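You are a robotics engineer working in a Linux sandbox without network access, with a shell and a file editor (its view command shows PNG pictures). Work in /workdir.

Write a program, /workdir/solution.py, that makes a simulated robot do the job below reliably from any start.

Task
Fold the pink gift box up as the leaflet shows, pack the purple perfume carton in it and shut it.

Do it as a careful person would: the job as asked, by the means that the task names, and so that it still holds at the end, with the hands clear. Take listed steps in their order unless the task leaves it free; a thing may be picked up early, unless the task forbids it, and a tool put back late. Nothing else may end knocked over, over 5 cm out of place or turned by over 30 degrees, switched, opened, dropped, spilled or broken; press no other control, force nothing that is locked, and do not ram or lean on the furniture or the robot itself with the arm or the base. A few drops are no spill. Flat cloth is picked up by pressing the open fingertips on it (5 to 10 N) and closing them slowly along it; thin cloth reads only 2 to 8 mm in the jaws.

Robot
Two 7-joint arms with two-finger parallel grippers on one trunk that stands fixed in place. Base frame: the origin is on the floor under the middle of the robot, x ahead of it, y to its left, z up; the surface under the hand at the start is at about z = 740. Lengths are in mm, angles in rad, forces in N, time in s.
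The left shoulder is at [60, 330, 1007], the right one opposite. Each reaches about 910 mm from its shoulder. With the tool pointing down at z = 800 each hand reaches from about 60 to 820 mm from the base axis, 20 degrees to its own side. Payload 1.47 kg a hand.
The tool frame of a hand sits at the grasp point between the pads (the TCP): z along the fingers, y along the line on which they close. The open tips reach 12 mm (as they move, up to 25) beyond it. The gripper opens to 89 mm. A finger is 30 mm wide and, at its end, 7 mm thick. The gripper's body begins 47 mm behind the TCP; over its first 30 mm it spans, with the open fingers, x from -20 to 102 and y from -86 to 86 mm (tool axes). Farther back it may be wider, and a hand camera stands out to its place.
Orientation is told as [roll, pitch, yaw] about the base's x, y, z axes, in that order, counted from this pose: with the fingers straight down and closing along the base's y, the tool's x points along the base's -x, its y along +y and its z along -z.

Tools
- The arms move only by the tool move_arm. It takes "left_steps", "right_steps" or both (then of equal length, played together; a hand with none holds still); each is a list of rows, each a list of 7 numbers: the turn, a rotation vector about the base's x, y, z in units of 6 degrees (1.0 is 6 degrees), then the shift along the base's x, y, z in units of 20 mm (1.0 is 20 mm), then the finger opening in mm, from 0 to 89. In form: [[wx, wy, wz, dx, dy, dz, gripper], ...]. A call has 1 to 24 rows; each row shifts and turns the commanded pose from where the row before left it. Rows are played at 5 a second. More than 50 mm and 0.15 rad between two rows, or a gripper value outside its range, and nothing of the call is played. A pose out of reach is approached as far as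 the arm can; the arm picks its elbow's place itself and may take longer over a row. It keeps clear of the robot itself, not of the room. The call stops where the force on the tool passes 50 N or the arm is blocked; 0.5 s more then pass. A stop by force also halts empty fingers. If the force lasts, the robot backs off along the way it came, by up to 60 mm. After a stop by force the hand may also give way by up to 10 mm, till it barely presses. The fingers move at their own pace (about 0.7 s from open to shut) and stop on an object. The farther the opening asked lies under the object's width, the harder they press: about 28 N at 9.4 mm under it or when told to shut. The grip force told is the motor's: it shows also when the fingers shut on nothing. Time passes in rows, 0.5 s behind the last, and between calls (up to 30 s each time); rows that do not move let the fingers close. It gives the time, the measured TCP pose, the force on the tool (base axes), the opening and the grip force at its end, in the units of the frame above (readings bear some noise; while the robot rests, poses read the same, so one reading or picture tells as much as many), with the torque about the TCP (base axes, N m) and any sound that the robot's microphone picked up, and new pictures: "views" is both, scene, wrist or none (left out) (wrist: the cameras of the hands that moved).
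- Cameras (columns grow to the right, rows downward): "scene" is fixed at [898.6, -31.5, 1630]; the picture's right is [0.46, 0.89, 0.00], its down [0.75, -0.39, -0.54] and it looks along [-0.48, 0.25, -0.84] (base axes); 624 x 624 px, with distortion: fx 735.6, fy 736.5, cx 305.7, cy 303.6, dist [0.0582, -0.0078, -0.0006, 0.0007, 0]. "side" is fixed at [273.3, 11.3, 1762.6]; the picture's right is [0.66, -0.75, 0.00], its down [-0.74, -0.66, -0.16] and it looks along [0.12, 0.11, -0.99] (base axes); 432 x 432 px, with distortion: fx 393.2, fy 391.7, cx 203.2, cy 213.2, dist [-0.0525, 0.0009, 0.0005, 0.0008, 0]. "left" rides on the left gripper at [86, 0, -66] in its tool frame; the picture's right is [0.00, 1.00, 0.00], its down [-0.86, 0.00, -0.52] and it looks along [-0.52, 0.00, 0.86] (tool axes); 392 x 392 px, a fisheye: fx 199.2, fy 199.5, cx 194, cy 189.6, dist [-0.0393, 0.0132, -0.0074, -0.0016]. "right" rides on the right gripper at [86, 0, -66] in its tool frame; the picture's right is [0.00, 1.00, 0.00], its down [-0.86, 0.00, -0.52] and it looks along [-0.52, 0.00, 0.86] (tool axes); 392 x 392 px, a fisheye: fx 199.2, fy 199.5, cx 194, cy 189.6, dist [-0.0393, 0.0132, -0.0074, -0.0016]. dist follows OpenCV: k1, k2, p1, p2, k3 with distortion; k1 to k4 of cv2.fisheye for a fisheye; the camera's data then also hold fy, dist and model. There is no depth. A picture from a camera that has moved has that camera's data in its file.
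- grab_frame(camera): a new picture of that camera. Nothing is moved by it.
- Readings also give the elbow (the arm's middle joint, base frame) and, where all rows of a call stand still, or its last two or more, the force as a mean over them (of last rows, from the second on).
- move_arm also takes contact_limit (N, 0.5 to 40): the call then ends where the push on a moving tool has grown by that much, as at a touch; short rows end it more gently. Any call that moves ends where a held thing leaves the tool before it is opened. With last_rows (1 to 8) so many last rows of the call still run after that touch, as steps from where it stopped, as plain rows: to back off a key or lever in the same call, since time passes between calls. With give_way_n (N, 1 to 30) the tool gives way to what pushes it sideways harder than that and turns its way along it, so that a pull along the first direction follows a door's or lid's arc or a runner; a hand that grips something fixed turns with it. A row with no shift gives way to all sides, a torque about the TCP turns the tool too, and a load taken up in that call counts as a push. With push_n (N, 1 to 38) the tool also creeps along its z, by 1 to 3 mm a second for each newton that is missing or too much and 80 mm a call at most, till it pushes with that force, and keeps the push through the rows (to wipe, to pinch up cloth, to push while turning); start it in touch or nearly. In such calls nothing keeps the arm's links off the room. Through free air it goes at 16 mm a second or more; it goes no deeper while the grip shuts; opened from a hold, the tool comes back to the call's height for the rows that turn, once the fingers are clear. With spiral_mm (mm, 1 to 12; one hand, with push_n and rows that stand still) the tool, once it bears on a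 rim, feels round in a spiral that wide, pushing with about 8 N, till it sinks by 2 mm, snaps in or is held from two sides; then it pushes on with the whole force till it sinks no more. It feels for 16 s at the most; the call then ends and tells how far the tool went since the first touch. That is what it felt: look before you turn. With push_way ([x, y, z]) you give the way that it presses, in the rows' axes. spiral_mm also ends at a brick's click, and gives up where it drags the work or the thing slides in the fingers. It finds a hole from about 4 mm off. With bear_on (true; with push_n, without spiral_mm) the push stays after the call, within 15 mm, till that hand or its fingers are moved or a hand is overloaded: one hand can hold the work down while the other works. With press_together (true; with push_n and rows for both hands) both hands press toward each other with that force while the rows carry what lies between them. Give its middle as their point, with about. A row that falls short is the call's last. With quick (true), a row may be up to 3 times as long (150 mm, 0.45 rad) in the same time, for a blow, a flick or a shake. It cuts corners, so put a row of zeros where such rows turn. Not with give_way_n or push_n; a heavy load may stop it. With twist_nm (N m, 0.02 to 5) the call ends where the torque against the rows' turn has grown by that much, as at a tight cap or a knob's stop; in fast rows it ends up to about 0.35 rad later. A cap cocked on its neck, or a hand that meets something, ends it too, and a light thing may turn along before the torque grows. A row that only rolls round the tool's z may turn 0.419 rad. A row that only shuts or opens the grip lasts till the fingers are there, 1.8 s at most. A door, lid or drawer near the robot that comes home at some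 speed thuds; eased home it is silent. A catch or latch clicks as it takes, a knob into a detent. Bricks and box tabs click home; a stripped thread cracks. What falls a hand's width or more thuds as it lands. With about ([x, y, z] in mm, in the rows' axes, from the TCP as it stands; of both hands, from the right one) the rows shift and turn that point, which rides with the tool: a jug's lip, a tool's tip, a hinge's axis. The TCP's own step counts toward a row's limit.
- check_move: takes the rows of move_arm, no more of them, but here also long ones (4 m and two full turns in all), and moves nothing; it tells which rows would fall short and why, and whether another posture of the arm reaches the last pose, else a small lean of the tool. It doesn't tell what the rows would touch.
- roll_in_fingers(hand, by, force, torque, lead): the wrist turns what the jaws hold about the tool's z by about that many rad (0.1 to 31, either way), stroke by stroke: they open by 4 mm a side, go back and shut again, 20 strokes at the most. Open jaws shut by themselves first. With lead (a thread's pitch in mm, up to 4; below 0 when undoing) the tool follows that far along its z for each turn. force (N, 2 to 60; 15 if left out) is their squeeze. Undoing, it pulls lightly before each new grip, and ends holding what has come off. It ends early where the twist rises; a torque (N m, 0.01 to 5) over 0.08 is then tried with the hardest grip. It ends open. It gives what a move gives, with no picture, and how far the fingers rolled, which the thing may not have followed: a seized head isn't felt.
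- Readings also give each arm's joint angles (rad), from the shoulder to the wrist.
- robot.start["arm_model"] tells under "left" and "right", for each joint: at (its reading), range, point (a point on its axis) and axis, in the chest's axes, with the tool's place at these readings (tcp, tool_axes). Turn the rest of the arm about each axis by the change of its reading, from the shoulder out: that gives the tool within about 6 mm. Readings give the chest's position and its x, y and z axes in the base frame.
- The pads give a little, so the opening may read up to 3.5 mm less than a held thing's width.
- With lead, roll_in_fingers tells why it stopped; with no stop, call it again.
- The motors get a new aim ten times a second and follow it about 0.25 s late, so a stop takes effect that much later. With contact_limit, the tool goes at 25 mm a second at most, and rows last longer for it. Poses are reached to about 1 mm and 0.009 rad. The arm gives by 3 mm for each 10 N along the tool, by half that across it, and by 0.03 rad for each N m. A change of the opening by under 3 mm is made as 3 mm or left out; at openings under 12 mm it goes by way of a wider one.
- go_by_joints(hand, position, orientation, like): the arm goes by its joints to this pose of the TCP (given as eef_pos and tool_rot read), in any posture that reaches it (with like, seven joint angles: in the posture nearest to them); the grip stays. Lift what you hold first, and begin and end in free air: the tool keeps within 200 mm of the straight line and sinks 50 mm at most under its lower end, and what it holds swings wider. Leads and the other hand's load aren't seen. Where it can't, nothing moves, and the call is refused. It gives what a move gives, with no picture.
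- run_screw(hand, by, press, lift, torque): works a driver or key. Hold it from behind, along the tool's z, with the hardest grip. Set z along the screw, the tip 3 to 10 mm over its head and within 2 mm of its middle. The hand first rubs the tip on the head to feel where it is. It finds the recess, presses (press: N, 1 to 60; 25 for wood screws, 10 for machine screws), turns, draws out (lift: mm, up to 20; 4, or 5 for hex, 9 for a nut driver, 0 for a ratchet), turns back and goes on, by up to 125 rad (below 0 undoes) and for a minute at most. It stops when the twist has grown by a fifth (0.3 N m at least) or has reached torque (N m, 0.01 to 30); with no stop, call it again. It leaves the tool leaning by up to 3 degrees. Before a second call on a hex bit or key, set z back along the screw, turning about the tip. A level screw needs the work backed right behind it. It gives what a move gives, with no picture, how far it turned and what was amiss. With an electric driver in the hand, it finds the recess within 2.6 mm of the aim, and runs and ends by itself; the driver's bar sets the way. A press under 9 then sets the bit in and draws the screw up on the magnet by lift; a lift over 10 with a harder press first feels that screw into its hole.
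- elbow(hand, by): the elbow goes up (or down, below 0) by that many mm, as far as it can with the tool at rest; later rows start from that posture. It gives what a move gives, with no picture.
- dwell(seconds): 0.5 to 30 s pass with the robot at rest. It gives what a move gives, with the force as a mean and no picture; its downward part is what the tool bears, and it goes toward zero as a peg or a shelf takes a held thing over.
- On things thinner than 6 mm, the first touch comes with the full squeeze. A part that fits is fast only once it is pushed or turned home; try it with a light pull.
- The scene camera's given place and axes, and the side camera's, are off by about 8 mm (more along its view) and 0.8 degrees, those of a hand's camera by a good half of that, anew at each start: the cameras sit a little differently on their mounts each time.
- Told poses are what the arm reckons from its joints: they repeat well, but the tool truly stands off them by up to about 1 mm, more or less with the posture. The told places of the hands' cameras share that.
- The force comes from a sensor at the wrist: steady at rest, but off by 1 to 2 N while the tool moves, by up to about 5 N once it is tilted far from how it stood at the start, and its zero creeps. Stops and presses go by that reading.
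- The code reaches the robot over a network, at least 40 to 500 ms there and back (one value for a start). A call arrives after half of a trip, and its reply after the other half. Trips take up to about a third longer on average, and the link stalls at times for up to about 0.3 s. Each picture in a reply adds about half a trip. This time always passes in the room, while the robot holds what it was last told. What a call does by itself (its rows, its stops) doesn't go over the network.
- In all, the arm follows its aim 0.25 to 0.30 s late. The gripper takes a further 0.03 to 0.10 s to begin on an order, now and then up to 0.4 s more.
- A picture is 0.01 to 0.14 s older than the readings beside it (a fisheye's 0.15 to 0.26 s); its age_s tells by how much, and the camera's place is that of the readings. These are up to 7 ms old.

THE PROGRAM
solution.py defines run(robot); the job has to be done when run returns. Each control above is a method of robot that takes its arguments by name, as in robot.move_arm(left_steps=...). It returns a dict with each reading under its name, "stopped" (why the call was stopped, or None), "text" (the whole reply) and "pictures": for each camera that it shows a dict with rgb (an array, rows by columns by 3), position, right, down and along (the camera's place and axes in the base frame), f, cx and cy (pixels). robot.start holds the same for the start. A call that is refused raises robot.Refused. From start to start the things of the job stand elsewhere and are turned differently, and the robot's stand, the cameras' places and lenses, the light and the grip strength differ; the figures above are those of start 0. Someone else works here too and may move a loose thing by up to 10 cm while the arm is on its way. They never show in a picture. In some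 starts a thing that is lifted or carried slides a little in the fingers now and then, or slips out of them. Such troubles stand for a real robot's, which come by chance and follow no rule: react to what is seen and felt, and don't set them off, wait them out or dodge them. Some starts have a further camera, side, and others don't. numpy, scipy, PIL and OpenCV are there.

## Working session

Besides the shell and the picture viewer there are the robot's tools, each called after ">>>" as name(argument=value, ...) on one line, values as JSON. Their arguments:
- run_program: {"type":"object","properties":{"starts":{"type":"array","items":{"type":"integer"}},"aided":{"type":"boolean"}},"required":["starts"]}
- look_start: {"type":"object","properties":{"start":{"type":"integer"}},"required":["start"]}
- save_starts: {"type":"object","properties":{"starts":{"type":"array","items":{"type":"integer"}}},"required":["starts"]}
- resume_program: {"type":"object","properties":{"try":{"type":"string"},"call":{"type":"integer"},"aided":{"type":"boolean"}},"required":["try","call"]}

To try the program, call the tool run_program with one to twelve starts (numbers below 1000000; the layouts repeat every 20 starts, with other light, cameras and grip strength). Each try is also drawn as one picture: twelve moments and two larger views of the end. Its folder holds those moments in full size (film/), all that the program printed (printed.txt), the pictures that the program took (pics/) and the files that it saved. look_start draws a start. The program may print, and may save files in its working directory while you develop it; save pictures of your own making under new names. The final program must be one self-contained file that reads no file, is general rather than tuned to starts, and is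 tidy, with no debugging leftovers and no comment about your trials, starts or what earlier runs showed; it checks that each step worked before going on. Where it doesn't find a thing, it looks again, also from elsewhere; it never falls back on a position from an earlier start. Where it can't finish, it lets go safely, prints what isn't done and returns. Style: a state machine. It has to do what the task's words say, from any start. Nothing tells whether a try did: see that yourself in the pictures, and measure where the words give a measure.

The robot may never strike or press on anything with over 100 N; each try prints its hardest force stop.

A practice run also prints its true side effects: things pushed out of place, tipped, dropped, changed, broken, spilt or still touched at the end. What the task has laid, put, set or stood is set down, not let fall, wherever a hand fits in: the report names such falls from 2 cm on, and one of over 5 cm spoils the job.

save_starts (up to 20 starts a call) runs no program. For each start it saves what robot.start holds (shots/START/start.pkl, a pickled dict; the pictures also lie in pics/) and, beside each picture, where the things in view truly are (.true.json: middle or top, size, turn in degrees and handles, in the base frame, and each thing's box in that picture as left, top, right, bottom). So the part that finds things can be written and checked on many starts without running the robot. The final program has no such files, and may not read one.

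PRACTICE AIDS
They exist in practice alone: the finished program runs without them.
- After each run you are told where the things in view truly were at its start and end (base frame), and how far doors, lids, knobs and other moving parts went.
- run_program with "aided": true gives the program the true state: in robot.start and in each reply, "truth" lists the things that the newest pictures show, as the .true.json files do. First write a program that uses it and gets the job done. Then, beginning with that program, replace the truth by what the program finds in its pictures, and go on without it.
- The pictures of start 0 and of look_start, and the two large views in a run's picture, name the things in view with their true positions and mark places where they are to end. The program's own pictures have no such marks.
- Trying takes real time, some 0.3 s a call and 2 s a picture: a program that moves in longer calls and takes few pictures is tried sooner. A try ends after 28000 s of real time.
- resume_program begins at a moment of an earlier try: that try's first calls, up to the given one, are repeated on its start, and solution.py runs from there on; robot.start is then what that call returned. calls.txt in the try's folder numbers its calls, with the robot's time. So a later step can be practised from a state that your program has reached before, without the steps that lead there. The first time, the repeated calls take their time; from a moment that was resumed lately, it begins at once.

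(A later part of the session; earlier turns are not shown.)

```bash
cd /workdir && cat dev/s_job.py
```

```text
# ---------------------------------------------------------------------------------------------- poses at the box

WORK = Place(460, 140, -90)     # where both hands reach all sides of the box
LOOKOUTS = ((0, 0, 0), (-40, 40, 60), (30, -50, 60))     # shifts of the rest poses, for looking from elsewhere


def rest_pose(box, hand):
    """Clear of the box, with all of it in the hand camera's view."""
    stand = Place(WORK.x, np.clip(box.y, 20, 230), -90)
    return stand.pose((SIDE[hand] * 190, -45, 225), lean(x=SIDE[hand] * 15), X * SIDE[hand])


def pad_pose(box, point, outward, camera, opening=42, tilt=8):
    """Open fingers that lean outward, with the tip of the outer one's pad at point."""
    along = -Z * cos(tilt) - outward * sin(tilt)
    outer = np.sign(tool_axes(along, camera)[:, 1] @ outward)
    return box.pose(point, along, camera, opening, offset=(0, outer * opening / 2, 0), floor=-1.5)


def under_tuck(box, x, z):
    return box.pose((x, 228, z), lean(x=-50), -Y)


def behind_tuck(box, angle):
    """The left fingers behind the tuck flap, when back wall, lid and flap stand at this angle."""
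    y, z = 172 * vec(cos(angle), sin(angle)) + 17 * vec(sin(angle), -cos(angle))
    return box.pose((-62, HALF_WIDTH + y, HINGE + z), lean(x=-50), -Y)


def lid_corner(box, angle, opening=0, back=0):
    """The left fingers round the lid's far corner, when back wall and lid stand at this angle."""
    up = vec(0, cos(angle), sin(angle))
    along = X * cos(40) - up * sin(40)
    tip = vec(-62, HALF_WIDTH, HINGE) + up * 146 - along * back
    return box.pose(tip, along, -X * sin(40) - up * cos(40), opening)


def on_back_wall(box, angle, gap=0):
    normal = vec(0, sin(angle), -cos(angle))
    point = vec(30, 51 + 48 * cos(angle), HINGE + 48 * sin(angle))
    return box.touch(point, normal, lean(5, 12), X, CARD / 2 + gap)


def on_front_wall(box, angle):
    """The right fingers on the outside of the front wall; only what lies within the wall's height touches it."""
    tilt, radius = np.interp(angle, (30, 70), (52, 40)), np.interp(angle, (30, 70), (33, 42))
    up, inward = vec(-cos(angle), sin(angle)), vec(sin(angle), cos(angle))
    back = np.linspace(0, 40, 81)
    across = np.interp(back, (0, 7), (4.5, 10.5))
    outline = np.vstack([np.outer(-back, (sin(tilt), -cos(tilt))) + np.outer(s * across, (cos(tilt), sin(tilt)))
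                         for s in (-1, 1)])
    depth = (outline[outline @ up + radius <= WALL] @ inward).max()
    y, z = up * radius - inward * (CARD / 2 + depth)
    return box.pose((40, y - HALF_WIDTH, HINGE + z), lean(y=-tilt), X)


def on_ear(box, s, end, angle, gap=0, shift=(0, 0, 0)):
    """Shut fingers on the outside of an ear: s is its side, end is -1 at the front wall and 1 at the back."""
    up, inward = vec(0, end * cos(88), sin(88)), vec(0, -end * sin(88), cos(88))
    outward, normal = X * s * cos(angle) + inward * sin(angle), X * s * sin(angle) - inward * cos(angle)
    if end < 0:
        along = lean(s * np.interp(angle, (-60, -20, 30, 90), (25, 42, 42, 35)),
                     np.interp(angle, (-60, 0, 60, 150), (-14, -8, -6, 2)))
    else:
        along = lean(s * np.interp(angle, (-60, -20, 30, 80, 130), (38, 45, 50, 50, 35)),
                     np.interp(angle, (-60, 0, 50, 90, 150), (20, 10, 0, -10, -17)))
    point = vec(s * 90, end * HALF_WIDTH, HINGE) + up * 16 + outward * 33 + vec(*shift)
    return box.touch(point, normal, along, -Y, CARD / 2 + gap)


def scoop_pose(box, s, x, z, slope, opening):
    """Fingers that point inward and down by slope, with the lower one's tip at (x, z) on side s."""
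    along, normal = vec(-s * cos(slope), 0, -sin(slope)), vec(-s * sin(slope), 0, cos(slope))
    tip = vec(s * x, -18, z) + normal * opening / 2 - along * 3.9
    return box.pose(tip, along * cos(15) + Y * sin(15), Y, opening)


def round_inner_wall(box, s, wall, slope, opening=8, radius=24, below=4):
    """Fingers loosely round an inner wall that stands at slope, while its outer wall stands at wall."""
    x = HALF_LENGTH + 59 * cos(wall) + radius * cos(slope) + below * sin(slope)
    z = HINGE + 59 * sin(wall) + radius * sin(slope) - below * cos(slope)
    return scoop_pose(box, s, x, z, slope, opening)


def fork_pose(box, s, x, z, opening=0, tilt=0):
    """Fingers astride a side wall, with the inner one's pad at (x, z) on side s."""
    tip = vec(s * x, 0, z) + vec(s * cos(tilt), 0, -sin(tilt)) * opening / 2
    return box.pose(tip, lean(x=s * tilt), -Y, opening)


def on_wing(box, s, angle, lid, gap=0, shift=(0, 0, 0)):
    """Shut fingers on the outside of a lid wing; lid counts from upright toward shut."""
    up, inward = vec(0, -sin(lid), cos(lid)), vec(0, -cos(lid), -sin(lid))
    outward, normal = X * s * cos(angle) + inward * sin(angle), X * s * sin(angle) - inward * cos(angle)
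    along = lean(s * np.interp(angle, (90, 180), (60, 52)), np.interp(angle, (0, 60, 120, 180), (20, 0, -28, -42)))
    point = vec(s * 82, HALF_WIDTH, HINGE + WALL) + up * 48 + outward * 31 + vec(*shift)
    return box.touch(point, normal, along, X * s, CARD / 2 + gap)


def on_lid(lid, short_of_edge, off=CARD / 2):
    """(y, z) of a point on the outside of the lid."""
    radius = LID - short_of_edge
    return vec(HALF_WIDTH - radius * sin(lid) + off * cos(lid), HINGE + WALL + radius * cos(lid) + off * sin(lid))


def on_tuck(lid, tuck, radius, off=CARD / 2):
    """(y, z) of a point on the outside of the tuck flap."""
    angle = lid + tuck
    return on_lid(lid, 0, 0) + radius * vec(-sin(angle), cos(angle)) + off * vec(cos(angle), sin(angle))


def round_tuck(box, lid, tuck, opening=0, radius=12):
    angle = lid + tuck
    return box.pose((-25, *on_tuck(lid, tuck, radius, 0)), vec(0, sin(angle), -cos(angle)), -X, opening)


def rear_finger(box, point, pitch, opening):
    """The left hand over the lid, with the tip of its rear finger at point (y, z)."""
    middle = point - opening / 2 * vec(cos(pitch), sin(pitch))
    along = vec(0, sin(pitch), -cos(pitch)) * cos(6) + X * sin(6)
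    return box.pose((15, *middle), along, -X, opening, offset=(15, 0, 0))


def astride_edge(box, lid, tuck, further):
    """The rear finger on the lid and the front one on the tuck flap, both set further back by so much."""
    rear = on_lid(lid, 38)
    span = rear - on_tuck(lid, tuck, 27)
    return rear_finger(box, rear + vec(further, 0), np.degrees(np.arctan2(span[1], span[0])), np.linalg.norm(span))


def before_front_wall(box, shift=(0, 0, 0)):
    return box.touch(vec(42, -56, 42) + vec(*shift), -Y, lean(55, -8), -Y)


def behind_back_wall(box, shift=(0, 0, 0)):
    return box.touch(vec(18, 53.5, 40) + vec(*shift), Y, lean(45, 10), Y)


def over_carton(place, height, opening):
    """The fingers on either long side of a carton at this place."""
    return place.pose((0, 0, height), -Z, X, opening)


# Where and how a finger holds the base down: spot, the fingers' direction, the camera's side, force.
Hold = namedtuple("Hold", "spot along camera force")
HOLD_BACK_WALL = Hold((25, 76), lean(-20, 20), X, 32)
HOLD_BASE = Hold((10, -5), lean(30, -35), X, 25)
HOLD_FROM_LEFT = Hold((-26, 24), lean(-25, -6), -Y, 24)


def hold_pose(box, hold, height, shift=(0, 0, 0)):
    return box.pose(vec(*hold.spot, 0) + vec(*shift), hold.along, hold.camera, floor=height)


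# ---------------------------------------------------------------------------------------------- the job

class Job:
    """The state machine. Each state first checks its own goal against what was last seen.

    If the goal is met, it names the next state. If not, it acts and names none: the hands then go to rest,
    look at the box, and the same state is entered again.
    """

    TRIES = 4

    def __init__(self, robot):
        self.rig = Rig(robot)
        self.eyes = Eyes(robot, self.rig)
        self.box = self.carton = None
        self.folds = dict(FLAT)
        self.before = {}            # flaps that may have moved since both hands last looked, with their angles then
        self.locked = set()
        self.calibrated = self.slipped = False
        self.states = {
            "find the things": self.find_things,
            "clear the carton away": self.clear_carton,
            "turn the blank": self.turn_blank,
            "crease the back wall": self.crease_back,
            "raise the lid": self.raise_lid,
            "move to the work place": self.move_blank,
            "fold the back wall": self.fold_back_wall,
            "fold the front wall": self.fold_front_wall,
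            "fold the right ears": lambda: self.fold_ears("right", "fold the left ears"),
            "fold the left ears": lambda: self.fold_ears("left", "fold the left side"),
            "fold the left side": lambda: self.fold_side("left", "fold the right side"),
            "fold the right side": lambda: self.fold_side("right", "fold the right wing"),
            "fold the right wing": lambda: self.fold_wing("right", "fold the left wing"),
            "fold the left wing": lambda: self.fold_wing("left", "fold the tuck flap"),
            "fold the tuck flap": self.fold_tuck,
            "pack the carton": self.pack_carton,
            "shut the lid": self.shut_lid,
        }

    def run(self, state="find the things"):
        tries = Counter()
        while state != "done":
            try:
                following = self.states[state]()
            except Setback as setback:
                print(f"{state}: {setback}")
                self.free_hands()
                following = None
            if following:
                state = following
                continue
            tries[state] += 1
            if tries[state] > self.TRIES or not self.take_stock():
                left = list(self.states)
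                print("Not done: " + ", ".join(left[left.index(state):]) + ".")
                return
        print("Done: the box is folded up, packed and shut.")

    # ------------------------------------------------------------------------------------------ looking

    def expect(self, folds):
        """Notes flaps that are about to be moved, with the angles at which they should come to rest."""
        self.before = {**{name: self.folds[name] for name in folds}, **self.before}
        self.folds.update(folds)

    def look(self, hands=HANDS, leeway=5.0, lost=False):
        """Brings the box's place and folds up to date from the cameras of hands that are at rest."""
        seen = self.eyes.fit_box(self.eyes.views(hands), self.box, self.folds, self.before, leeway, lost)
        if seen is None:
            raise Setback("the box is not to be made out")
        self.box, self.folds = seen

    def confirm(self, hand, mm=7.0):
        """One hand looks at the folds, and whether the box is still where the other took it to be."""
        planned = self.box
        self.look([hand], leeway=mm / 14)
        if not self.box.near(planned, mm, 5):
            raise Setback("the box has moved")
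        self.box = planned

    def take_stock(self):
        """Rests both hands and looks at the box, if need be from elsewhere; returns whether it was seen."""
        if self.box is None:
            return True
        for lost, shift in product((False, True), LOOKOUTS):
            try:
                for hand in HANDS:
                    self.rest(hand, shift)
                self.look(lost=lost)
                self.before = {}
                return True
            except Setback as setback:
                print(f"looking at the box: {setback}")
                self.free_hands()
        return False

    def spot_carton(self):
        """Looks for the carton round the right hand; if that hand's camera is of no use, the left one comes near."""
        helping = "right" not in self.eyes.mounts
        if helping:
            beside = Place(WORK.x, self.rig.tip("right")[1] + 260, -90)
            self.rig.travel("left", beside.pose((0, 0, 250), lean(x=-15), -X))
        self.carton = self.eyes.find_carton(self.eyes.views())
        if helping:
            self.rest("left")

    def seek_carton(self):
        """Finds the carton from where the hands are, or else from above the table's right half."""
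        self.spot_carton()
        for x, y in ((470, -190), (400, -260), (540, -80)):
            if self.carton is None:
                self.rig.travel("right", over_carton(Place(x, y, 90), 190, 78))
                self.spot_carton()
        if self.carton is None:
            raise Setback("the carton is not to be seen")

    # ------------------------------------------------------------------------------------------ hands

    def by(self, hand, shift, opening=None):
        """The commanded pose, shifted along the box's axes."""
        return self.rig.shifted(hand, self.box.axes @ vec(*shift), opening)

    def rest(self, hand, shift=(0, 0, 0)):
        pose = rest_pose(self.box or WORK, hand)
        self.rig.travel(hand, pose._replace(position=pose.position + vec(*shift)), roll_last=True)

    def withdraw(self, hand, up=12, back=130):
        """Lifts the fingers off and draws them back along their own direction."""
        rig = self.rig
        rig.move(hand, [rig.shifted(hand, Z * up), rig.shifted(hand, Z * up - rig.aim[hand].axes[:, 2] * back)])

    def free_hands(self):
        """Lets go of everything and lifts the hands clear, after a step that went wrong."""
        rig = self.rig
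        for hand in sorted(HANDS, key=lambda hand: -rig.tip(hand)[2]):
            try:
                if hand == "right" and self.holds_carton():
                    self.lower_carton()
                if rig.width[hand] > 1.5:
                    rig.move(hand, rig.shifted(hand, opening=min(89, round(rig.width[hand]) + 28)), settle=3)
                if rig.tip(hand)[2] < TABLE + 180:
                    self.withdraw(hand, back=90)
                    rig.move(hand, rig.shifted(hand, Z * max(0.0, TABLE + 170 - rig.tip(hand)[2])))
            except Setback as setback:
                print(f"freeing the {hand} hand: {setback}")

    def hold(self, hand, hold):
        """Sets a finger on the card and keeps pressing on it, then checks where the box is."""
        rig, box = self.rig, self.box
        rig.travel(hand, hold_pose(box, hold, 0, -hold.along * 130))
        rig.move(hand, hold_pose(box, hold, 0, -hold.along * 45 + Z * 25))
        way = [hold_pose(box, hold, 30), hold_pose(box, hold, CARD + 3)]
        if rig.move(hand, way, mm=10, contact_limit=12) and rig.tip(hand)[2] > TABLE + 22:
            raise Setback("the finger met something above the base")
        rig.press_down(hand, hold.force, bear_on=True)
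        self.folds["base"] = 0.0
        self.confirm(OTHER[hand])

    def pinch(self, hand, pose):
        self.rig.move(hand, pose, settle=4)
        if not 1.8 < self.rig.width[hand] < 5.5:
            raise Setback(f"the {hand} fingers hold {self.rig.width[hand]:.1f} mm instead of one layer of card")

    def pinch_lid(self):
        """Takes the lid by its corner with the left hand; returns the angle at which the back wall stood."""
< truncated lines 322-631 >
... in steps(35, 156, 20)], settle=1, loaded=True)
        rig.press_down("right", 28, slant=0.2, rows=16, drift=box.axes @ vec(0, 6, 0))
        way = [on_front_wall(box, angle) for angle in steps(156, 70, 5)]
        rig.move("right", way + [box.pose((60, -150, 100), lean(y=-40), X)])
        self.withdraw("left")

    def fold_ears(self, hand, following):
        """Sweeps each ear in until it lies against its wall, from where it springs back to square."""
        rig, s = self.rig, SIDE[hand]
        ears = [(end, name) for end, name in ((1, f"{hand} back ear"), (-1, f"{hand} front ear"))
                if self.folds[name] < 65]
        if not ears:
            return following
        self.hold(OTHER[hand], Hold((-s * 12, -3), lean(x=-s * 15), -Y, 22))
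        box = self.box
        for end, name in ears:
            first = -60 if self.folds[name] < 20 else -10
            self.expect({name: 85})
            rig.travel(hand, on_ear(box, s, end, first, 10, (s * 110, end * 10, 70)))
            rig.move(hand, [on_ear(box, s, end, first, 10, (s * 10, end * 15, 50)), on_ear(box, s, end, first, 10)],
                     mm=25)
            rig.move(hand, [on_ear(box, s, end, angle) for angle in steps(first, 168, 17)], settle=2)
            way = [on_ear(box, s, end, angle) for angle in (140, 120, 100, 80)]
            rig.move(hand, way + [on_ear(box, s, end, 80, 0, (s * 60, 0, 55))])
        self.withdraw(OTHER[hand])

    def fold_side(self, hand, following):
        """Raises a side wall, and rolls its inner wall over the ears until the tabs sit in their slots."""
        s = SIDE[hand]
        wall, top, inner = (f"{hand} {part}" for part in ("wall", "top", "inner"))
        if hand in self.locked and self.folds[wall] > 80 and self.folds[top] + self.folds[inner] > 150:
            return following
        self.hold(OTHER[hand], Hold((-s * 42, -3), lean(x=-s * 22), -s * X, 22))
        if self.folds[wall] < 25:
            if not self.locked:
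                self.seat_ears(hand)
            for _ in range(3):
                if self.folds[inner] > 14:
                    break
                self.expect({inner: 25})
                self.peel(hand, (s * 204.6, 0), X * s, Y, 55, 7, ((6, 4, 7), (20, 4, 8), (40, 5, 9), (60, 5, 9)))
                self.rig.move(hand, [self.by(hand, (s * 20, 0, 2)), self.by(hand, (s * 50, 0, -2))], mm=12)
                self.rig.move(hand, self.by(hand, (0, 0, 70)))
                self.rest(hand)
                self.confirm(hand)
            if self.folds[inner] <= 14:
                raise Setback("the inner wall's edge does not come up")
            self.expect({wall: 40, inner: 24})
            self.raise_side(hand)
            self.rest(hand)
            self.confirm(hand)
            if self.folds[wall] < 25:
                raise Setback("the side wall has not stayed up")
        creased = self.folds[top] + self.folds[inner] > 75
        self.expect({wall: 90, top: 93, inner: 87})
        self.roll_in(hand, creased)
        self.lock_side(hand)
        self.withdraw(OTHER[hand])

    def seat_ears(self, hand):
        """Presses both ears down and draws them together, which brings the long walls upright."""
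        rig, s = self.rig, SIDE[hand]

        def pose(height, opening):
            return self.box.pose((s * 92, 0, height), lean(x=s * 10), X * s, opening)

        rig.travel(hand, pose(110, 80))
        rig.move(hand, pose(64, 80), settle=1)
        rig.move(hand, pose(51, 80), mm=4, settle=2, loaded=True)
        rig.move(hand, [pose(*step) for step in np.linspace((51, 76), (47.5, 52), 7)], settle=2, loaded=True)
        rig.move(hand, [pose(70, 52), pose(120, 52)], mm=15)

    def raise_side(self, hand):
        """Scoops up the inner wall and leads it in a loose grip, so that the outer wall folds at its foot."""
        rig, box, s = self.rig, self.box, SIDE[hand]
        rig.travel(hand, scoop_pose(box, s, 260, 110, 50, 42))
        rig.move(hand, scoop_pose(box, s, 222, 25, 50, 42), settle=2)
        rig.move(hand, [scoop_pose(box, s, x, 6, 50, 42) for x in (212, 188)], mm=8)
        rig.move(hand, round_inner_wall(box, s, 10, 52, 42, below=1.5), mm=6)
        rig.move(hand, [round_inner_wall(box, s, 10, 52, opening, below=min(4, 1.5 + (42 - opening) / 12))
                        for opening in (34, 26, 18, 12, 8)], settle=2)
        rig.move(hand, [round_inner_wall(box, s, wall, np.interp(wall, (10, 50, 96), (52, 70, 88)),
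                                         radius=np.interp(wall, (10, 96), (24, 29)))
                        for wall in steps(10, 96, 17)], settle=2, loaded=True)
        rig.move(hand, [round_inner_wall(box, s, wall, slope, radius=30) for wall, slope in steps((96, 88), (50, 76), 6)])
        rig.move(hand, round_inner_wall(box, s, 50, 76, 30, radius=30, below=15), settle=2)
        rig.move(hand, [round_inner_wall(box, s, 50, 76, 30, radius=75, below=15), scoop_pose(box, s, 250, 130, 90, 30)])

    def roll_in(self, hand, creased):
        rig, s = self.rig, SIDE[hand]

        def fork(*pose):
            return fork_pose(self.box, s, *pose)

        rig.travel(hand, fork(240, 130))
        if creased:
            astride = (23, 88, 89, 35)
            rig.move(hand, [fork(140, 130, 89), fork(60, 130, 89), fork(72, 125, 89, 35)], settle=1)
            rig.move(hand, [fork(72, 78, 89, 35), fork(50, 84, 89, 35), fork(*astride)], mm=6, settle=1)
        else:
            # Shut fingers push the wall upright and wipe over it, close to the crease, so that its top folds first.
            astride = (77, 64, 60, 25)
            rig.move(hand, [fork(185, 100, 0, 8), fork(175, 55, 0, 10)], settle=1)
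            rig.move(hand, [fork(152, 55, 0, 10), fork(128, 66, 0, 8), fork(108, 70, 0, 4)], mm=8)
            wipe = ((95, 70.6), (89, 67.7), (85.5, 64.4), (79, 61.6), (72, 57.8), (71, 53.7), (71, 48.7), (71.7, 43))
            rig.move(hand, [fork(x, z) for x, z in wipe], mm=2.5, settle=1, loaded=True)
            rig.move(hand, [fork(72, 52), fork(76, 64)], mm=5, settle=1)
            rig.move(hand, [fork(77, 64, opening) for opening in (15, 30, 45, 60)], settle=2)
            rig.move(hand, fork(*astride), settle=1)

        # The outer finger keeps the wall upright, while the inner one takes the inner wall down.
        stations = (astride, (62, 63, 37, 25), (56, 42, 41, 10), (56, 25, 41, 0), (64, 13, 32, 0))
        for start, end in zip(stations, stations[1:]):
            rig.move(hand, [fork(*step) for step in steps(start, end, 6)], settle=2, loaded=True)

    def lock_side(self, hand):
        rig, s = self.rig, SIDE[hand]
        clicks = rig.clicks

        def astride(height, opening):
            return fork_pose(self.box, s, 89.75 - opening / 2, height, opening)

        # A pinch low down brings the tabs over their slots; one high up, where the pads grip, draws them down.
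        for pose in (fork_pose(self.box, s, 72, 10, 24), astride(10, 15), astride(10, 0)):
            rig.move(hand, pose, settle=4, loaded=True)
        home = abs(rig.width[hand] - 3 * CARD) < 1.8
        if home:
            rig.move(hand, astride(10, 13), settle=3, loaded=True)
            rig.move(hand, astride(27, 13), mm=4, settle=2, loaded=True)
            rig.move(hand, astride(27, 0), settle=4, loaded=True)
            for force in (20, 32):
                rig.press_down(hand, force, slant=0.3)
            rig.move(hand, astride(38, 15), settle=3)
        rig.move(hand, [astride(22, opening) for opening in (30, 50, 70, 85)], settle=2)
        rig.move(hand, astride(75, 85), mm=20)
        if not home:
            raise Setback("the inner wall does not go home")

        # A press on the wall's top drives the tabs right in.
        rig.move(hand, fork_pose(self.box, s, 88, 75), settle=4)
        if rig.width[hand] > 1.5:
            raise Setback("the inner wall has sprung back")
        rig.move(hand, fork_pose(self.box, s, 88, 62), settle=1)
        for force in (10, 20, 28):
            rig.press_down(hand, force, slant=0.25)
        if rig.clicks > clicks or 53 < self.box.local(rig.tip(hand))[2] < 56:
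            self.locked.add(hand)
        self.withdraw(hand, back=80)

    def fold_wing(self, hand, following):
        """Sweeps a lid wing in until it lies against the lid, from where it springs back to square."""
        rig, s, name = self.rig, SIDE[hand], f"{hand} wing"
        if self.folds[name] > 78:
            return following
        self.clamp(OTHER[hand])
        box, lid = self.box, self.lid_angle()
        self.expect({name: 95, "lid": self.folds["lid"]})
        rig.travel(hand, on_wing(box, s, 0, lid, 10, (s * 85, 0, 50)))
        rig.move(hand, [on_wing(box, s, 0, lid, 10, (s * 45, 0, 0)), on_wing(box, s, 0, lid, 10)], mm=25)
        stations = ((0, lid), (30, lid), (90, lid), (150, lid - 5), (180, lid - 12), (180, min(lid - 22, -26)))
        way = [on_wing(box, s, *step) for a, b in zip(stations, stations[1:]) for step in steps(a, b, 6)]
        rig.move(hand, way, settle=2, loaded=True)
        eased = (lid + stations[-1][1]) / 2
        way = [on_wing(box, s, angle, eased) for angle in (160, 140, 120, 100, 80, 60)]
        rig.move(hand, [on_wing(box, s, 180, eased - 5), *way, on_wing(box, s, 60, eased, 50)])
        rig.move(hand, self.by(hand, (s * 60, -30, 60)))
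        self.unclamp(OTHER[hand])

    def lid_angle(self):
        """The lid's angle from upright toward shut."""
        return self.folds["back"] - 90 + self.folds["lid"]

    def fold_tuck(self):
        """Pinches the tuck flap and folds it; the lid is bent back with it, which opens the way for the carton."""
        rig = self.rig
        if self.folds["tuck"] > 30 and self.lid_angle() < -15:
            return "pack the carton"
        self.clamp("right")
        box, lid, tuck = self.box, self.lid_angle(), self.folds["tuck"]
        self.expect({"lid": -29, "tuck": 46})
        rig.travel("left", round_tuck(box, lid, tuck, 60, radius=75))
        rig.move("left", round_tuck(box, lid, tuck, 60, radius=16), mm=20, settle=1)
        self.pinch("left", round_tuck(box, lid, tuck))
        stations = ((lid, tuck), (-35, max(tuck, 35)), (-60, 70), (-60, 92))
        way = [round_tuck(box, *step) for a, b in zip(stations, stations[1:]) for step in steps(a, b, 7)]
        rig.move("left", way, settle=2, loaded=True)
        rig.move("left", [round_tuck(box, *step) for step in steps(stations[-1], (-29, 46), 7)], settle=1)
        rig.move("left", round_tuck(box, -29, 46, 40, radius=15), settle=3)
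        rig.move("left", round_tuck(box, -29, 46, 40, radius=80))
        self.unclamp("right")

    def packed(self):
        x, y, _ = self.box.local(self.carton.origin)
        return abs(x) < 24 and abs(y) < 24 and abs(nearest(self.carton.yaw - self.box.yaw, 0, 180)) < 20

    def pack_carton(self):
        """Carries the carton low over the table, lifts it over the side wall and sets it down on the base."""
        self.seek_carton()
        inside = self.packed()
        if inside and not self.slipped:                          # one that has slipped in is taken up and set straight
            return "shut the lid"
        self.slipped = False
        box, home = self.box, self.pick_carton()

        def pose(x, y, height):
            return box.pose((x, y, height), -Z, -X, GRIP)

        try:
            if inside:
                self.carry_carton([pose(0, -6, GRIP_HEIGHT + 30)])
            else:
                self.carry_carton([pose(215, -30, GRIP_HEIGHT + 10)])
                self.confirm("left")
                self.carry_carton([pose(185, -30, 90), pose(0, -22, 90), pose(0, -6, 84), pose(0, -6, 64)])
            if self.lower_carton() > 30:
                raise Setback("the carton does not go into the box")
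        except Setback:
            if self.holds_carton():
                height = self.rig.tip("right")[2] - TABLE + 10
                self.carry_carton([self.by("right", (0, 0, 10)), over_carton(home, height, GRIP)])
            raise
        self.release_carton()
        self.rig.move("right", [self.by("right", (0, 0, 50)), self.by("right", (0, -30, 130))])

    def shut_lid(self):
        """Brings the lid down with the tuck flap held bent, so that the flap goes in behind the front wall."""
        rig, box, lid = self.rig, self.box, self.lid_angle()
        if lid > 84:
            return "done"
        self.expect({"lid": 90, "tuck": 88})

        def pushing(angle, pitch, opening):
            return rear_finger(box, on_lid(angle, np.interp(angle, (-20, 10, 40), (5, 22, 38))), pitch, opening)

        def push_lid(start, end):
            rig.move("left", [pushing(angle, np.interp(angle, (20, 57), (-8, -17)), 89)
                              for angle in steps(start, end, 1 + int((end - start) / 5))], settle=1)

        # While the lid stands steeply, a push on it would slide the box; the right fingers stop that.
        steep = lid < 25
        if steep:
            rig.travel("right", before_front_wall(box, (130, -25, 70)))
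            rig.move("right", before_front_wall(box, (0, -14, 0)), mm=25)
            rig.move("right", before_front_wall(box), mm=4, settle=1)
        behind = on_lid(min(lid, 30), 5, off=18)
        rig.travel("left", rear_finger(box, behind + vec(0, 70), -8, 89))
        rig.move("left", rear_finger(box, behind, -8, 89), mm=20, settle=1)
        push_lid(min(lid, 30), 38)
        if steep:
            rig.move("right", [before_front_wall(box, (0, -14, 0)), before_front_wall(box, (150, -14, 110))])
        push_lid(38, 66)

        # The right fingers back the box up, while the left ones close over the lid's edge and bend the flap in.
        rig.travel("right", behind_back_wall(box, (130, 20, 70)))
        rig.move("right", behind_back_wall(box, (0, 14, 0)), mm=25)
        rig.move("right", behind_back_wall(box), mm=4, settle=1)
        rig.move("left", [pushing(66, -17, opening) for opening in (80, 71, 61)], settle=2)
        for start, end in (((66, 40, 0), (58, 75, 2)), ((58, 75, 2), (54, 114, 4)), ((54, 114, 4), (73, 112, 4))):
            rig.move("left", [astride_edge(box, *step) for step in steps(start, end, 7)], settle=2, loaded=True)

        # The flap is behind the front wall now; the rear finger alone presses the lid home.
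        rig.move("left", [pushing(72, *step) for step in steps((24, 43), (15, 70), 5)], settle=2, loaded=True)
        way = [pushing(*step, 70) for step in steps((72, 15), (86, 8), 5)]
        rig.move("left", way + [pushing(angle, 8, 70) for angle in (88, 90, 92, 93.5)], settle=2, loaded=True)
        rig.move("right", [behind_back_wall(box, (0, 14, 0)), behind_back_wall(box, (130, 20, 70))])
        self.rest("right")
        rig.move("left", [pushing(angle, 8, 70) for angle in steps(92, 50, 11)])
        rig.move("left", self.by("left", (-30, 0, 70)))


def run(robot):
    Job(robot).run()
```

```bash
cd /workdir && sed -n 318,635p dev/s_job.py
```

```text
            raise Setback(f"the {hand} fingers hold {self.rig.width[hand]:.1f} mm instead of one layer of card")

    def pinch_lid(self):
        """Takes the lid by its corner with the left hand; returns the angle at which the back wall stood."""
        box, angle = self.box, self.folds["back"]
        self.rig.travel("left", lid_corner(box, angle, 60, back=70))
        self.rig.move("left", lid_corner(box, angle, 60, back=4), mm=20, settle=1)
        self.pinch("left", lid_corner(box, angle))
        self.confirm("right", 16)
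        return angle

    def swing_lid(self, start, end, **options):
        count = 1 + int(abs(end - start) / 6)
        self.rig.move("left", [lid_corner(self.box, angle) for angle in steps(start, end, count)], settle=1, **options)

    def release_lid(self, angle):
        self.rig.move("left", lid_corner(self.box, angle, 50, back=2), settle=3)
        self.rig.move("left", lid_corner(self.box, angle, 50, back=75))

    def clamp(self, hand):
        """Holds the box by its front wall, then checks where it is."""
        s = SIDE[hand]
        along = lean(x=s * 15)

        def pose(back, opening):
            return self.box.pose(vec(s * 28, -HALF_WIDTH, 32) - along * back, along, X * s, opening)

        self.rig.travel(hand, pose(110, 30))
        self.rig.move(hand, pose(40, 30))
        if self.rig.move(hand, pose(0, 30), mm=10, contact_limit=8):
            raise Setback("the fingers met something above the front wall")
        self.pinch(hand, pose(0, 0))
        self.confirm(OTHER[hand])

    def unclamp(self, hand):
        self.rig.move(hand, self.rig.shifted(hand, opening=30), settle=2)
        self.withdraw(hand, up=0, back=110)

    def peel(self, hand, edge, outward, camera, radius, first_push, strokes):
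        """Lifts a flat edge by friction: a pad presses against it and follows its arc."""
        rig, box = self.rig, self.box

        def pose(height):
            return pad_pose(box, vec(*edge, height) + outward * 7, outward, camera)

        def spoke(angle):
            return box.axes @ (outward * cos(angle) + Z * sin(angle))

        rig.travel(hand, pose(70))
        rig.move(hand, pose(8), settle=2)
        free = rig.force[hand]
        rig.move(hand, pose(-0.3), mm=4, settle=2, loaded=True)
        rig.push(hand, first_push, -spoke(0), rows=16)
        reached = 0
        for angle, rows, force in strokes:
            way = [rig.shifted(hand, radius * (spoke(a) - spoke(reached))) for a in steps(reached, angle, rows)]
            rig.move(hand, way, push_n=force, push_way=[float(v) for v in -spoke((reached + angle) / 2)])
            if np.linalg.norm(rig.force[hand] - free) < 2:
                break
            reached = angle

    def pick_carton(self):
        """Takes the carton by its long sides and lifts it just off the table; returns the place it had."""
        rig, opening = self.rig, 60 if self.packed() else 78

        def grasp_place():
            return Place(self.carton.x, self.carton.y, nearest(self.carton.yaw, 60, 180))

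        for _ in range(3):
            place = grasp_place()
            rig.travel("right", over_carton(place, 130, opening))
            self.seek_carton()
            if grasp_place().near(place, 25, 25) and np.linalg.norm(rig.tip("right")[:2] - place.origin[:2]) < 10:
                break
        else:
            raise Setback("the carton is not where it was seen")
        place = grasp_place()
        rig.move("right", over_carton(place, 48, opening), mm=25)
        if rig.move("right", over_carton(place, GRIP_HEIGHT, opening), mm=10, contact_limit=6):
            raise Setback("the fingers came down on the carton")
        closing = over_carton(place, GRIP_HEIGHT, 50)
        rig.move("right", closing._replace(opening=60.0))
        rig.move("right", closing._replace(opening=GRIP), settle=3)
        if abs(rig.width["right"] - CARTON[1]) > 2.5:
            raise Setback(f"the fingers hold {rig.width['right']:.0f} mm instead of the carton")
        self.carry_carton([over_carton(place, GRIP_HEIGHT + 10, GRIP)], mm=5)
        return place

    def holds_carton(self):
        return self.rig.aim["right"].opening == GRIP and self.rig.width["right"] > GRIP + 1.5

    def carry_carton(self, way, mm=25, **options):
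        self.rig.move("right", way, mm=mm, settle=1, carrying=True, **options)
        if not self.holds_carton():
            self.slipped = True
            raise Setback("the carton has slipped out")

    def lower_carton(self):
        """Lowers the carton till its weight is taken over; returns how far above the table that is."""
        rig = self.rig
        hanging = rig.force["right"][2]

        def height():
            return rig.tip("right")[2] - TABLE - GRIP_HEIGHT

        for _ in range(5):
            self.carry_carton([rig.shifted("right", -Z * (height() + 2))], mm=4, contact_limit=6, loaded=True)
            rig.push("right", 4, -Z, rows=6)
            if rig.force["right"][2] > hanging + 2.5 or height() < 1:
                break
        return height()

    def release_carton(self):
        self.rig.move("right", self.rig.shifted("right", opening=60), settle=2)

    # ------------------------------------------------------------------------------------------ states

    def find_things(self):
        """Finds the blank, then learns from several views of it how the hand cameras really sit."""
        rig, eyes = self.rig, self.eyes
        if self.calibrated:
            return "clear the carton away"
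        for shift in LOOKOUTS:
            for hand in HANDS:
                self.rest(hand, shift)
            views = eyes.views()
            self.box = eyes.find_blank(views, WORK)
            if self.box is not None:
                break
        else:
            raise Setback("the blank is not to be seen")
        middle = self.box.world((0, 50, 0))
        for hand in (hand for hand in HANDS if hand in eyes.mounts):
            s, shoulder = SIDE[hand], rig.arms[hand].shoulder
            out = (middle - shoulder) * vec(1, 1, 0)
            stand = Place(*(shoulder + out * min(1.0, 600 / np.linalg.norm(out)))[:2], -90)
            aside = Place(500, np.clip(stand.y + s * 330, -230, 520), -90)
            rig.travel(OTHER[hand], aside.pose((0, 0, 220), -Z, Y), roll_last=True)
            for camera, height in ((-Y, 180), (-s * X, 110), (Y, 180), (s * X, 110)):
                rig.travel(hand, stand.pose((0, 0, height), -Z, camera), roll_last=True)
                views += eyes.views([hand])
            rig.move(hand, rig.shifted(hand, Z * 90))
            self.rest(hand)
        box = eyes.calibrate(views, self.box)
        if box is None:
            raise Setback("the views of the blank do not agree")
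        self.box, self.calibrated = box, True

    def clear_carton(self):
        """Sets the carton aside where it lies in the way of the right hand's work."""
        self.seek_carton()
        carton = self.carton
        spread = (CARTON[0] * abs(sin(carton.yaw)) + CARTON[1] * abs(cos(carton.yaw))) / 2
        if carton.y + spread < WORK.y - 330:
            self.rest("right")
            return "turn the blank"
        blank_side = self.box.world([(204.6, -50, 0), (204.6, 50, 0), (126.7, 190, 0), (82, 258, 0)])[:, 1].min()
        place = self.pick_carton()
        aside = Place(min(place.x, WORK.x), min(WORK.y - 345, blank_side - 15) - spread, place.yaw)
        self.carry_carton([over_carton(aside, GRIP_HEIGHT + 10, GRIP)])
        self.lower_carton()
        self.release_carton()
        self.withdraw("right", up=0)

    def workable(self, box):
        """Whether the arms reach all that the first folds need, with the blank at this place."""
        left = (hold_pose(box, HOLD_BACK_WALL, 6), under_tuck(box, -160, 120), under_tuck(box, -105, 6),
                behind_tuck(box, 40), behind_tuck(box, 118), lid_corner(box, 48, 60, back=20))
        right = (pad_pose(box, (30, -114, 0), -Y, X), hold_pose(box, HOLD_BASE, 6))
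        cramped = np.linalg.norm((box.origin - self.rig.arms["right"].shoulder)[:2]) < 440
        return (-125 < nearest(box.yaw, -90) < -30 and not cramped and all(map(self.rig.arms["left"].reaches, left))
                and all(map(self.rig.arms["right"].reaches, right)))

    def turn_blank(self):
        """Slides and turns the flat blank under two fingertips until both arms can work on it."""
        rig, box = self.rig, self.box
        if self.folds["back"] > 6 or self.workable(box):
            return "crease the back wall"
        yaw = nearest(box.yaw, -90)
        goal_yaw = np.clip(yaw, -85, -68)
        outline = vec((204.6, 50, 0), (204.6, -50, 0), (82, 258, 0), (-82, 258, 0), (-204.6, 50, 0))
        growth = (outline @ turn(Z, goal_yaw)[0]).max() - (outline @ box.axes[0]).max()
        goal_x = max(box.x - max(growth, 0) - 30, WORK.x - 75)
        shift = 1.2 * vec(goal_x - box.x, np.clip(WORK.y - box.y, -40, 40), 0)
        spin = np.clip(2 * (goal_yaw - yaw), -100, 100)          # the card follows about half of the hand's turn
        azimuth = nearest(yaw + 90 + spin / 2, -100, 180) - spin / 2

        def pose(part, height, sway=0):
            at = box.origin + shift * part + Y * sway
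            return Place(at[0], at[1], azimuth + spin * part).pose((0, 0, height), -Z, X, 89, floor=-10)

        rig.travel("left", pose(0, 90))
        rig.move("left", pose(0, 7), settle=1)
        rig.push("left", 12, -Z, rows=6)
        legs = max(1, int(np.ceil(abs(spin) / 9)))
        for first in range(1, legs + 1, 4):                      # swaying keeps the card sliding, so it turns easily
            height = rig.tip("left")[2] - TABLE
            way = [pose(leg / legs, height, 0 if leg == legs else -20 * (-1) ** leg)
                   for leg in range(first, min(first + 4, legs + 1))]
            rig.move("left", way, mm=8, push_n=12)
        self.withdraw("left", back=90)
        self.box = Place(box.x + shift[0] / 1.2, box.y + shift[1] / 1.2, yaw + 0.45 * spin)

    def crease_back(self):
        """Holds the back wall down and lifts the front edge, which sets a slight fold between them."""
        if self.folds["back"] > 6:
            return "raise the lid"
        self.hold("left", HOLD_BACK_WALL)
        self.expect({"back": 11, "base": 0})
        self.peel("right", (30, -HALF_WIDTH - WALL), -Y, X, 2 * HALF_WIDTH + WALL, 13,
                  ((1.5, 4, 10), (15, 5, 10), (30, 5, 10), (44, 5, 10)))
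        height = self.rig.tip("right")[2] - TABLE
        self.rig.move("right", self.by("right", (0, -60, -0.4 * height)), mm=10)
        self.rig.move("right", self.by("right", (0, -20, 80)))
        self.withdraw("left")

    def raise_lid(self):
        """Holds the base, slips a finger under the tuck flap and swings lid and back wall up and over."""
        rig = self.rig
        if self.folds["back"] > 35:
            return "move to the work place"
        if self.folds["back"] < 5:
            return "crease the back wall"
        self.hold("right", HOLD_BASE)
        box = self.box
        self.expect({"back": 51, "base": 0})
        rig.travel("left", under_tuck(box, -160, 120))
        rig.move("left", under_tuck(box, -112, 15), settle=1)
        rig.move("left", [under_tuck(box, -105, 6), under_tuck(box, -72, 6), behind_tuck(box, 13)], mm=10)
        rig.move("left", [behind_tuck(box, angle) for angle in steps(13, 118, 18)], settle=2)
        rig.move("left", [behind_tuck(box, angle) for angle in steps(118, 40, 8)])
        rig.move("left", self.by("left", (-90, 0, 30)))
        self.withdraw("right")

    def move_blank(self):
        """Takes the blank by its lid to the place where both hands reach all of it."""
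        start = self.box
        if start.near(WORK, 15, 5):
            return "fold the back wall"
        angle = self.pinch_lid()
        steep, rest = max(angle, 72), max(angle, 62)
        self.expect({"back": rest})
        self.swing_lid(angle, steep)
        yaw = nearest(start.yaw, WORK.yaw)
        stations = [(start.x, start.y, yaw), *steps((start.x, start.y, yaw), (start.x, WORK.y, WORK.yaw), 6),
                    (WORK.x, WORK.y, WORK.yaw)]
        way = [lid_corner(Place(*station, lift=4), steep) for station in stations]
        self.box = WORK
        self.rig.move("left", way + [lid_corner(WORK, steep)], mm=12, rad=0.06, carrying=True)
        if angle < 58:                                           # the lid has to stand steeper to stay within reach
            self.swing_lid(steep, 130, loaded=True)
            steep = 130
        self.swing_lid(steep, rest)
        self.release_lid(rest)

    def fold_back_wall(self):
        """Folds the back wall nearly flat onto the base, so that it springs back to upright."""
        rig = self.rig
        if self.folds["back"] > 80:
            return "fold the front wall"
        if not self.box.near(WORK, 30, 10):
            return "move to the work place"
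        box = self.box
        angle = self.pinch_lid()
        self.expect({"back": 90, "left back ear": -30, "right back ear": -30})
        self.swing_lid(angle, 140, loaded=True)
        rig.travel("right", box.pose((50, 50, 130), lean(5, 12), X))
        rig.move("right", on_back_wall(box, 137, gap=10))
        rig.move("right", [on_back_wall(box, angle) for angle in (137, 142, 146)], loaded=True)
        self.swing_lid(140, 152, loaded=True)
        rig.move("right", [on_back_wall(box, angle) for angle in (150, 154, 158)], settle=1, loaded=True)
        rig.press_down("right", 28, slant=0.2, rows=16, drift=box.axes @ vec(0, -7, 0))
        rig.move("right", [self.by("right", (0, 15, 45)), self.by("right", (60, 50, 140))], mm=15)
        rig.move("right", box.pose((260, 0, 220), -Z, X))
        self.swing_lid(152, 90)
        self.release_lid(90)

    def fold_front_wall(self):
        """Tips the box back to get a finger under the front wall, then folds that wall nearly flat."""
        rig = self.rig
        if self.folds["front"] > 72:
            return "fold the right ears"
        if not self.box.near(WORK, 35, 12):
            return "move to the work place"
        box = self.box

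        def at_front_edge(y, z):
            return box.pose((40, y, z), lean(y=-52), X)

        if self.folds["front"] < 20:
            angle = self.pinch_lid()
            rig.travel("right", at_front_edge(-150, 40))
            self.swing_lid(angle, angle - 30)
            rig.move("right", at_front_edge(-125, 9), settle=1)
            rig.move("right", at_front_edge(-83, 6.5), mm=10)
            self.swing_lid(angle - 30, angle - 12)
            self.release_lid(angle - 12)
            rig.move("left", self.by("left", (-30, -100, 20), opening=0))
            self.box = Place(*box.world((0, 8, 0))[:2], box.yaw)
            self.expect({"front": 20, "base": 2})
            self.rest("left")
            self.look(["left"])
            if self.folds["front"] + 3 * self.folds["base"] < 10:
                raise Setback("the finger is not under the front wall")
        box = self.box
        rig.travel("left", hold_pose(box, HOLD_FROM_LEFT, 0, (-44, -39, 150)))
        rig.move("left", hold_pose(box, HOLD_FROM_LEFT, 0, (0, -14, 38)), settle=1)
        rig.move("left", hold_pose(box, HOLD_FROM_LEFT, CARD + 1), mm=4, settle=1)
        rig.press_down("left", HOLD_FROM_LEFT.force, bear_on=True)
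        if rig.tip("right")[2] > TABLE + 50:
            rig.travel("right", at_front_edge(-150, 40))
            rig.move("right", at_front_edge(-125, 9))
        self.expect({"front": 92, "base": 0, "left front ear": -40, "right front ear": -40})
        rig.move("right", [on_front_wall(box, angle) for angle in steps(35, 156, 20)], settle=1, loaded=True)
        rig.press_down("right", 28, slant=0.2, rows=16, drift=box.axes @ vec(0, 6, 0))
        way = [on_front_wall(box, angle) for angle in steps(156, 70, 5)]
        rig.move("right", way + [box.pose((60, -150, 100), lean(y=-40), X)])
        self.withdraw("left")
```

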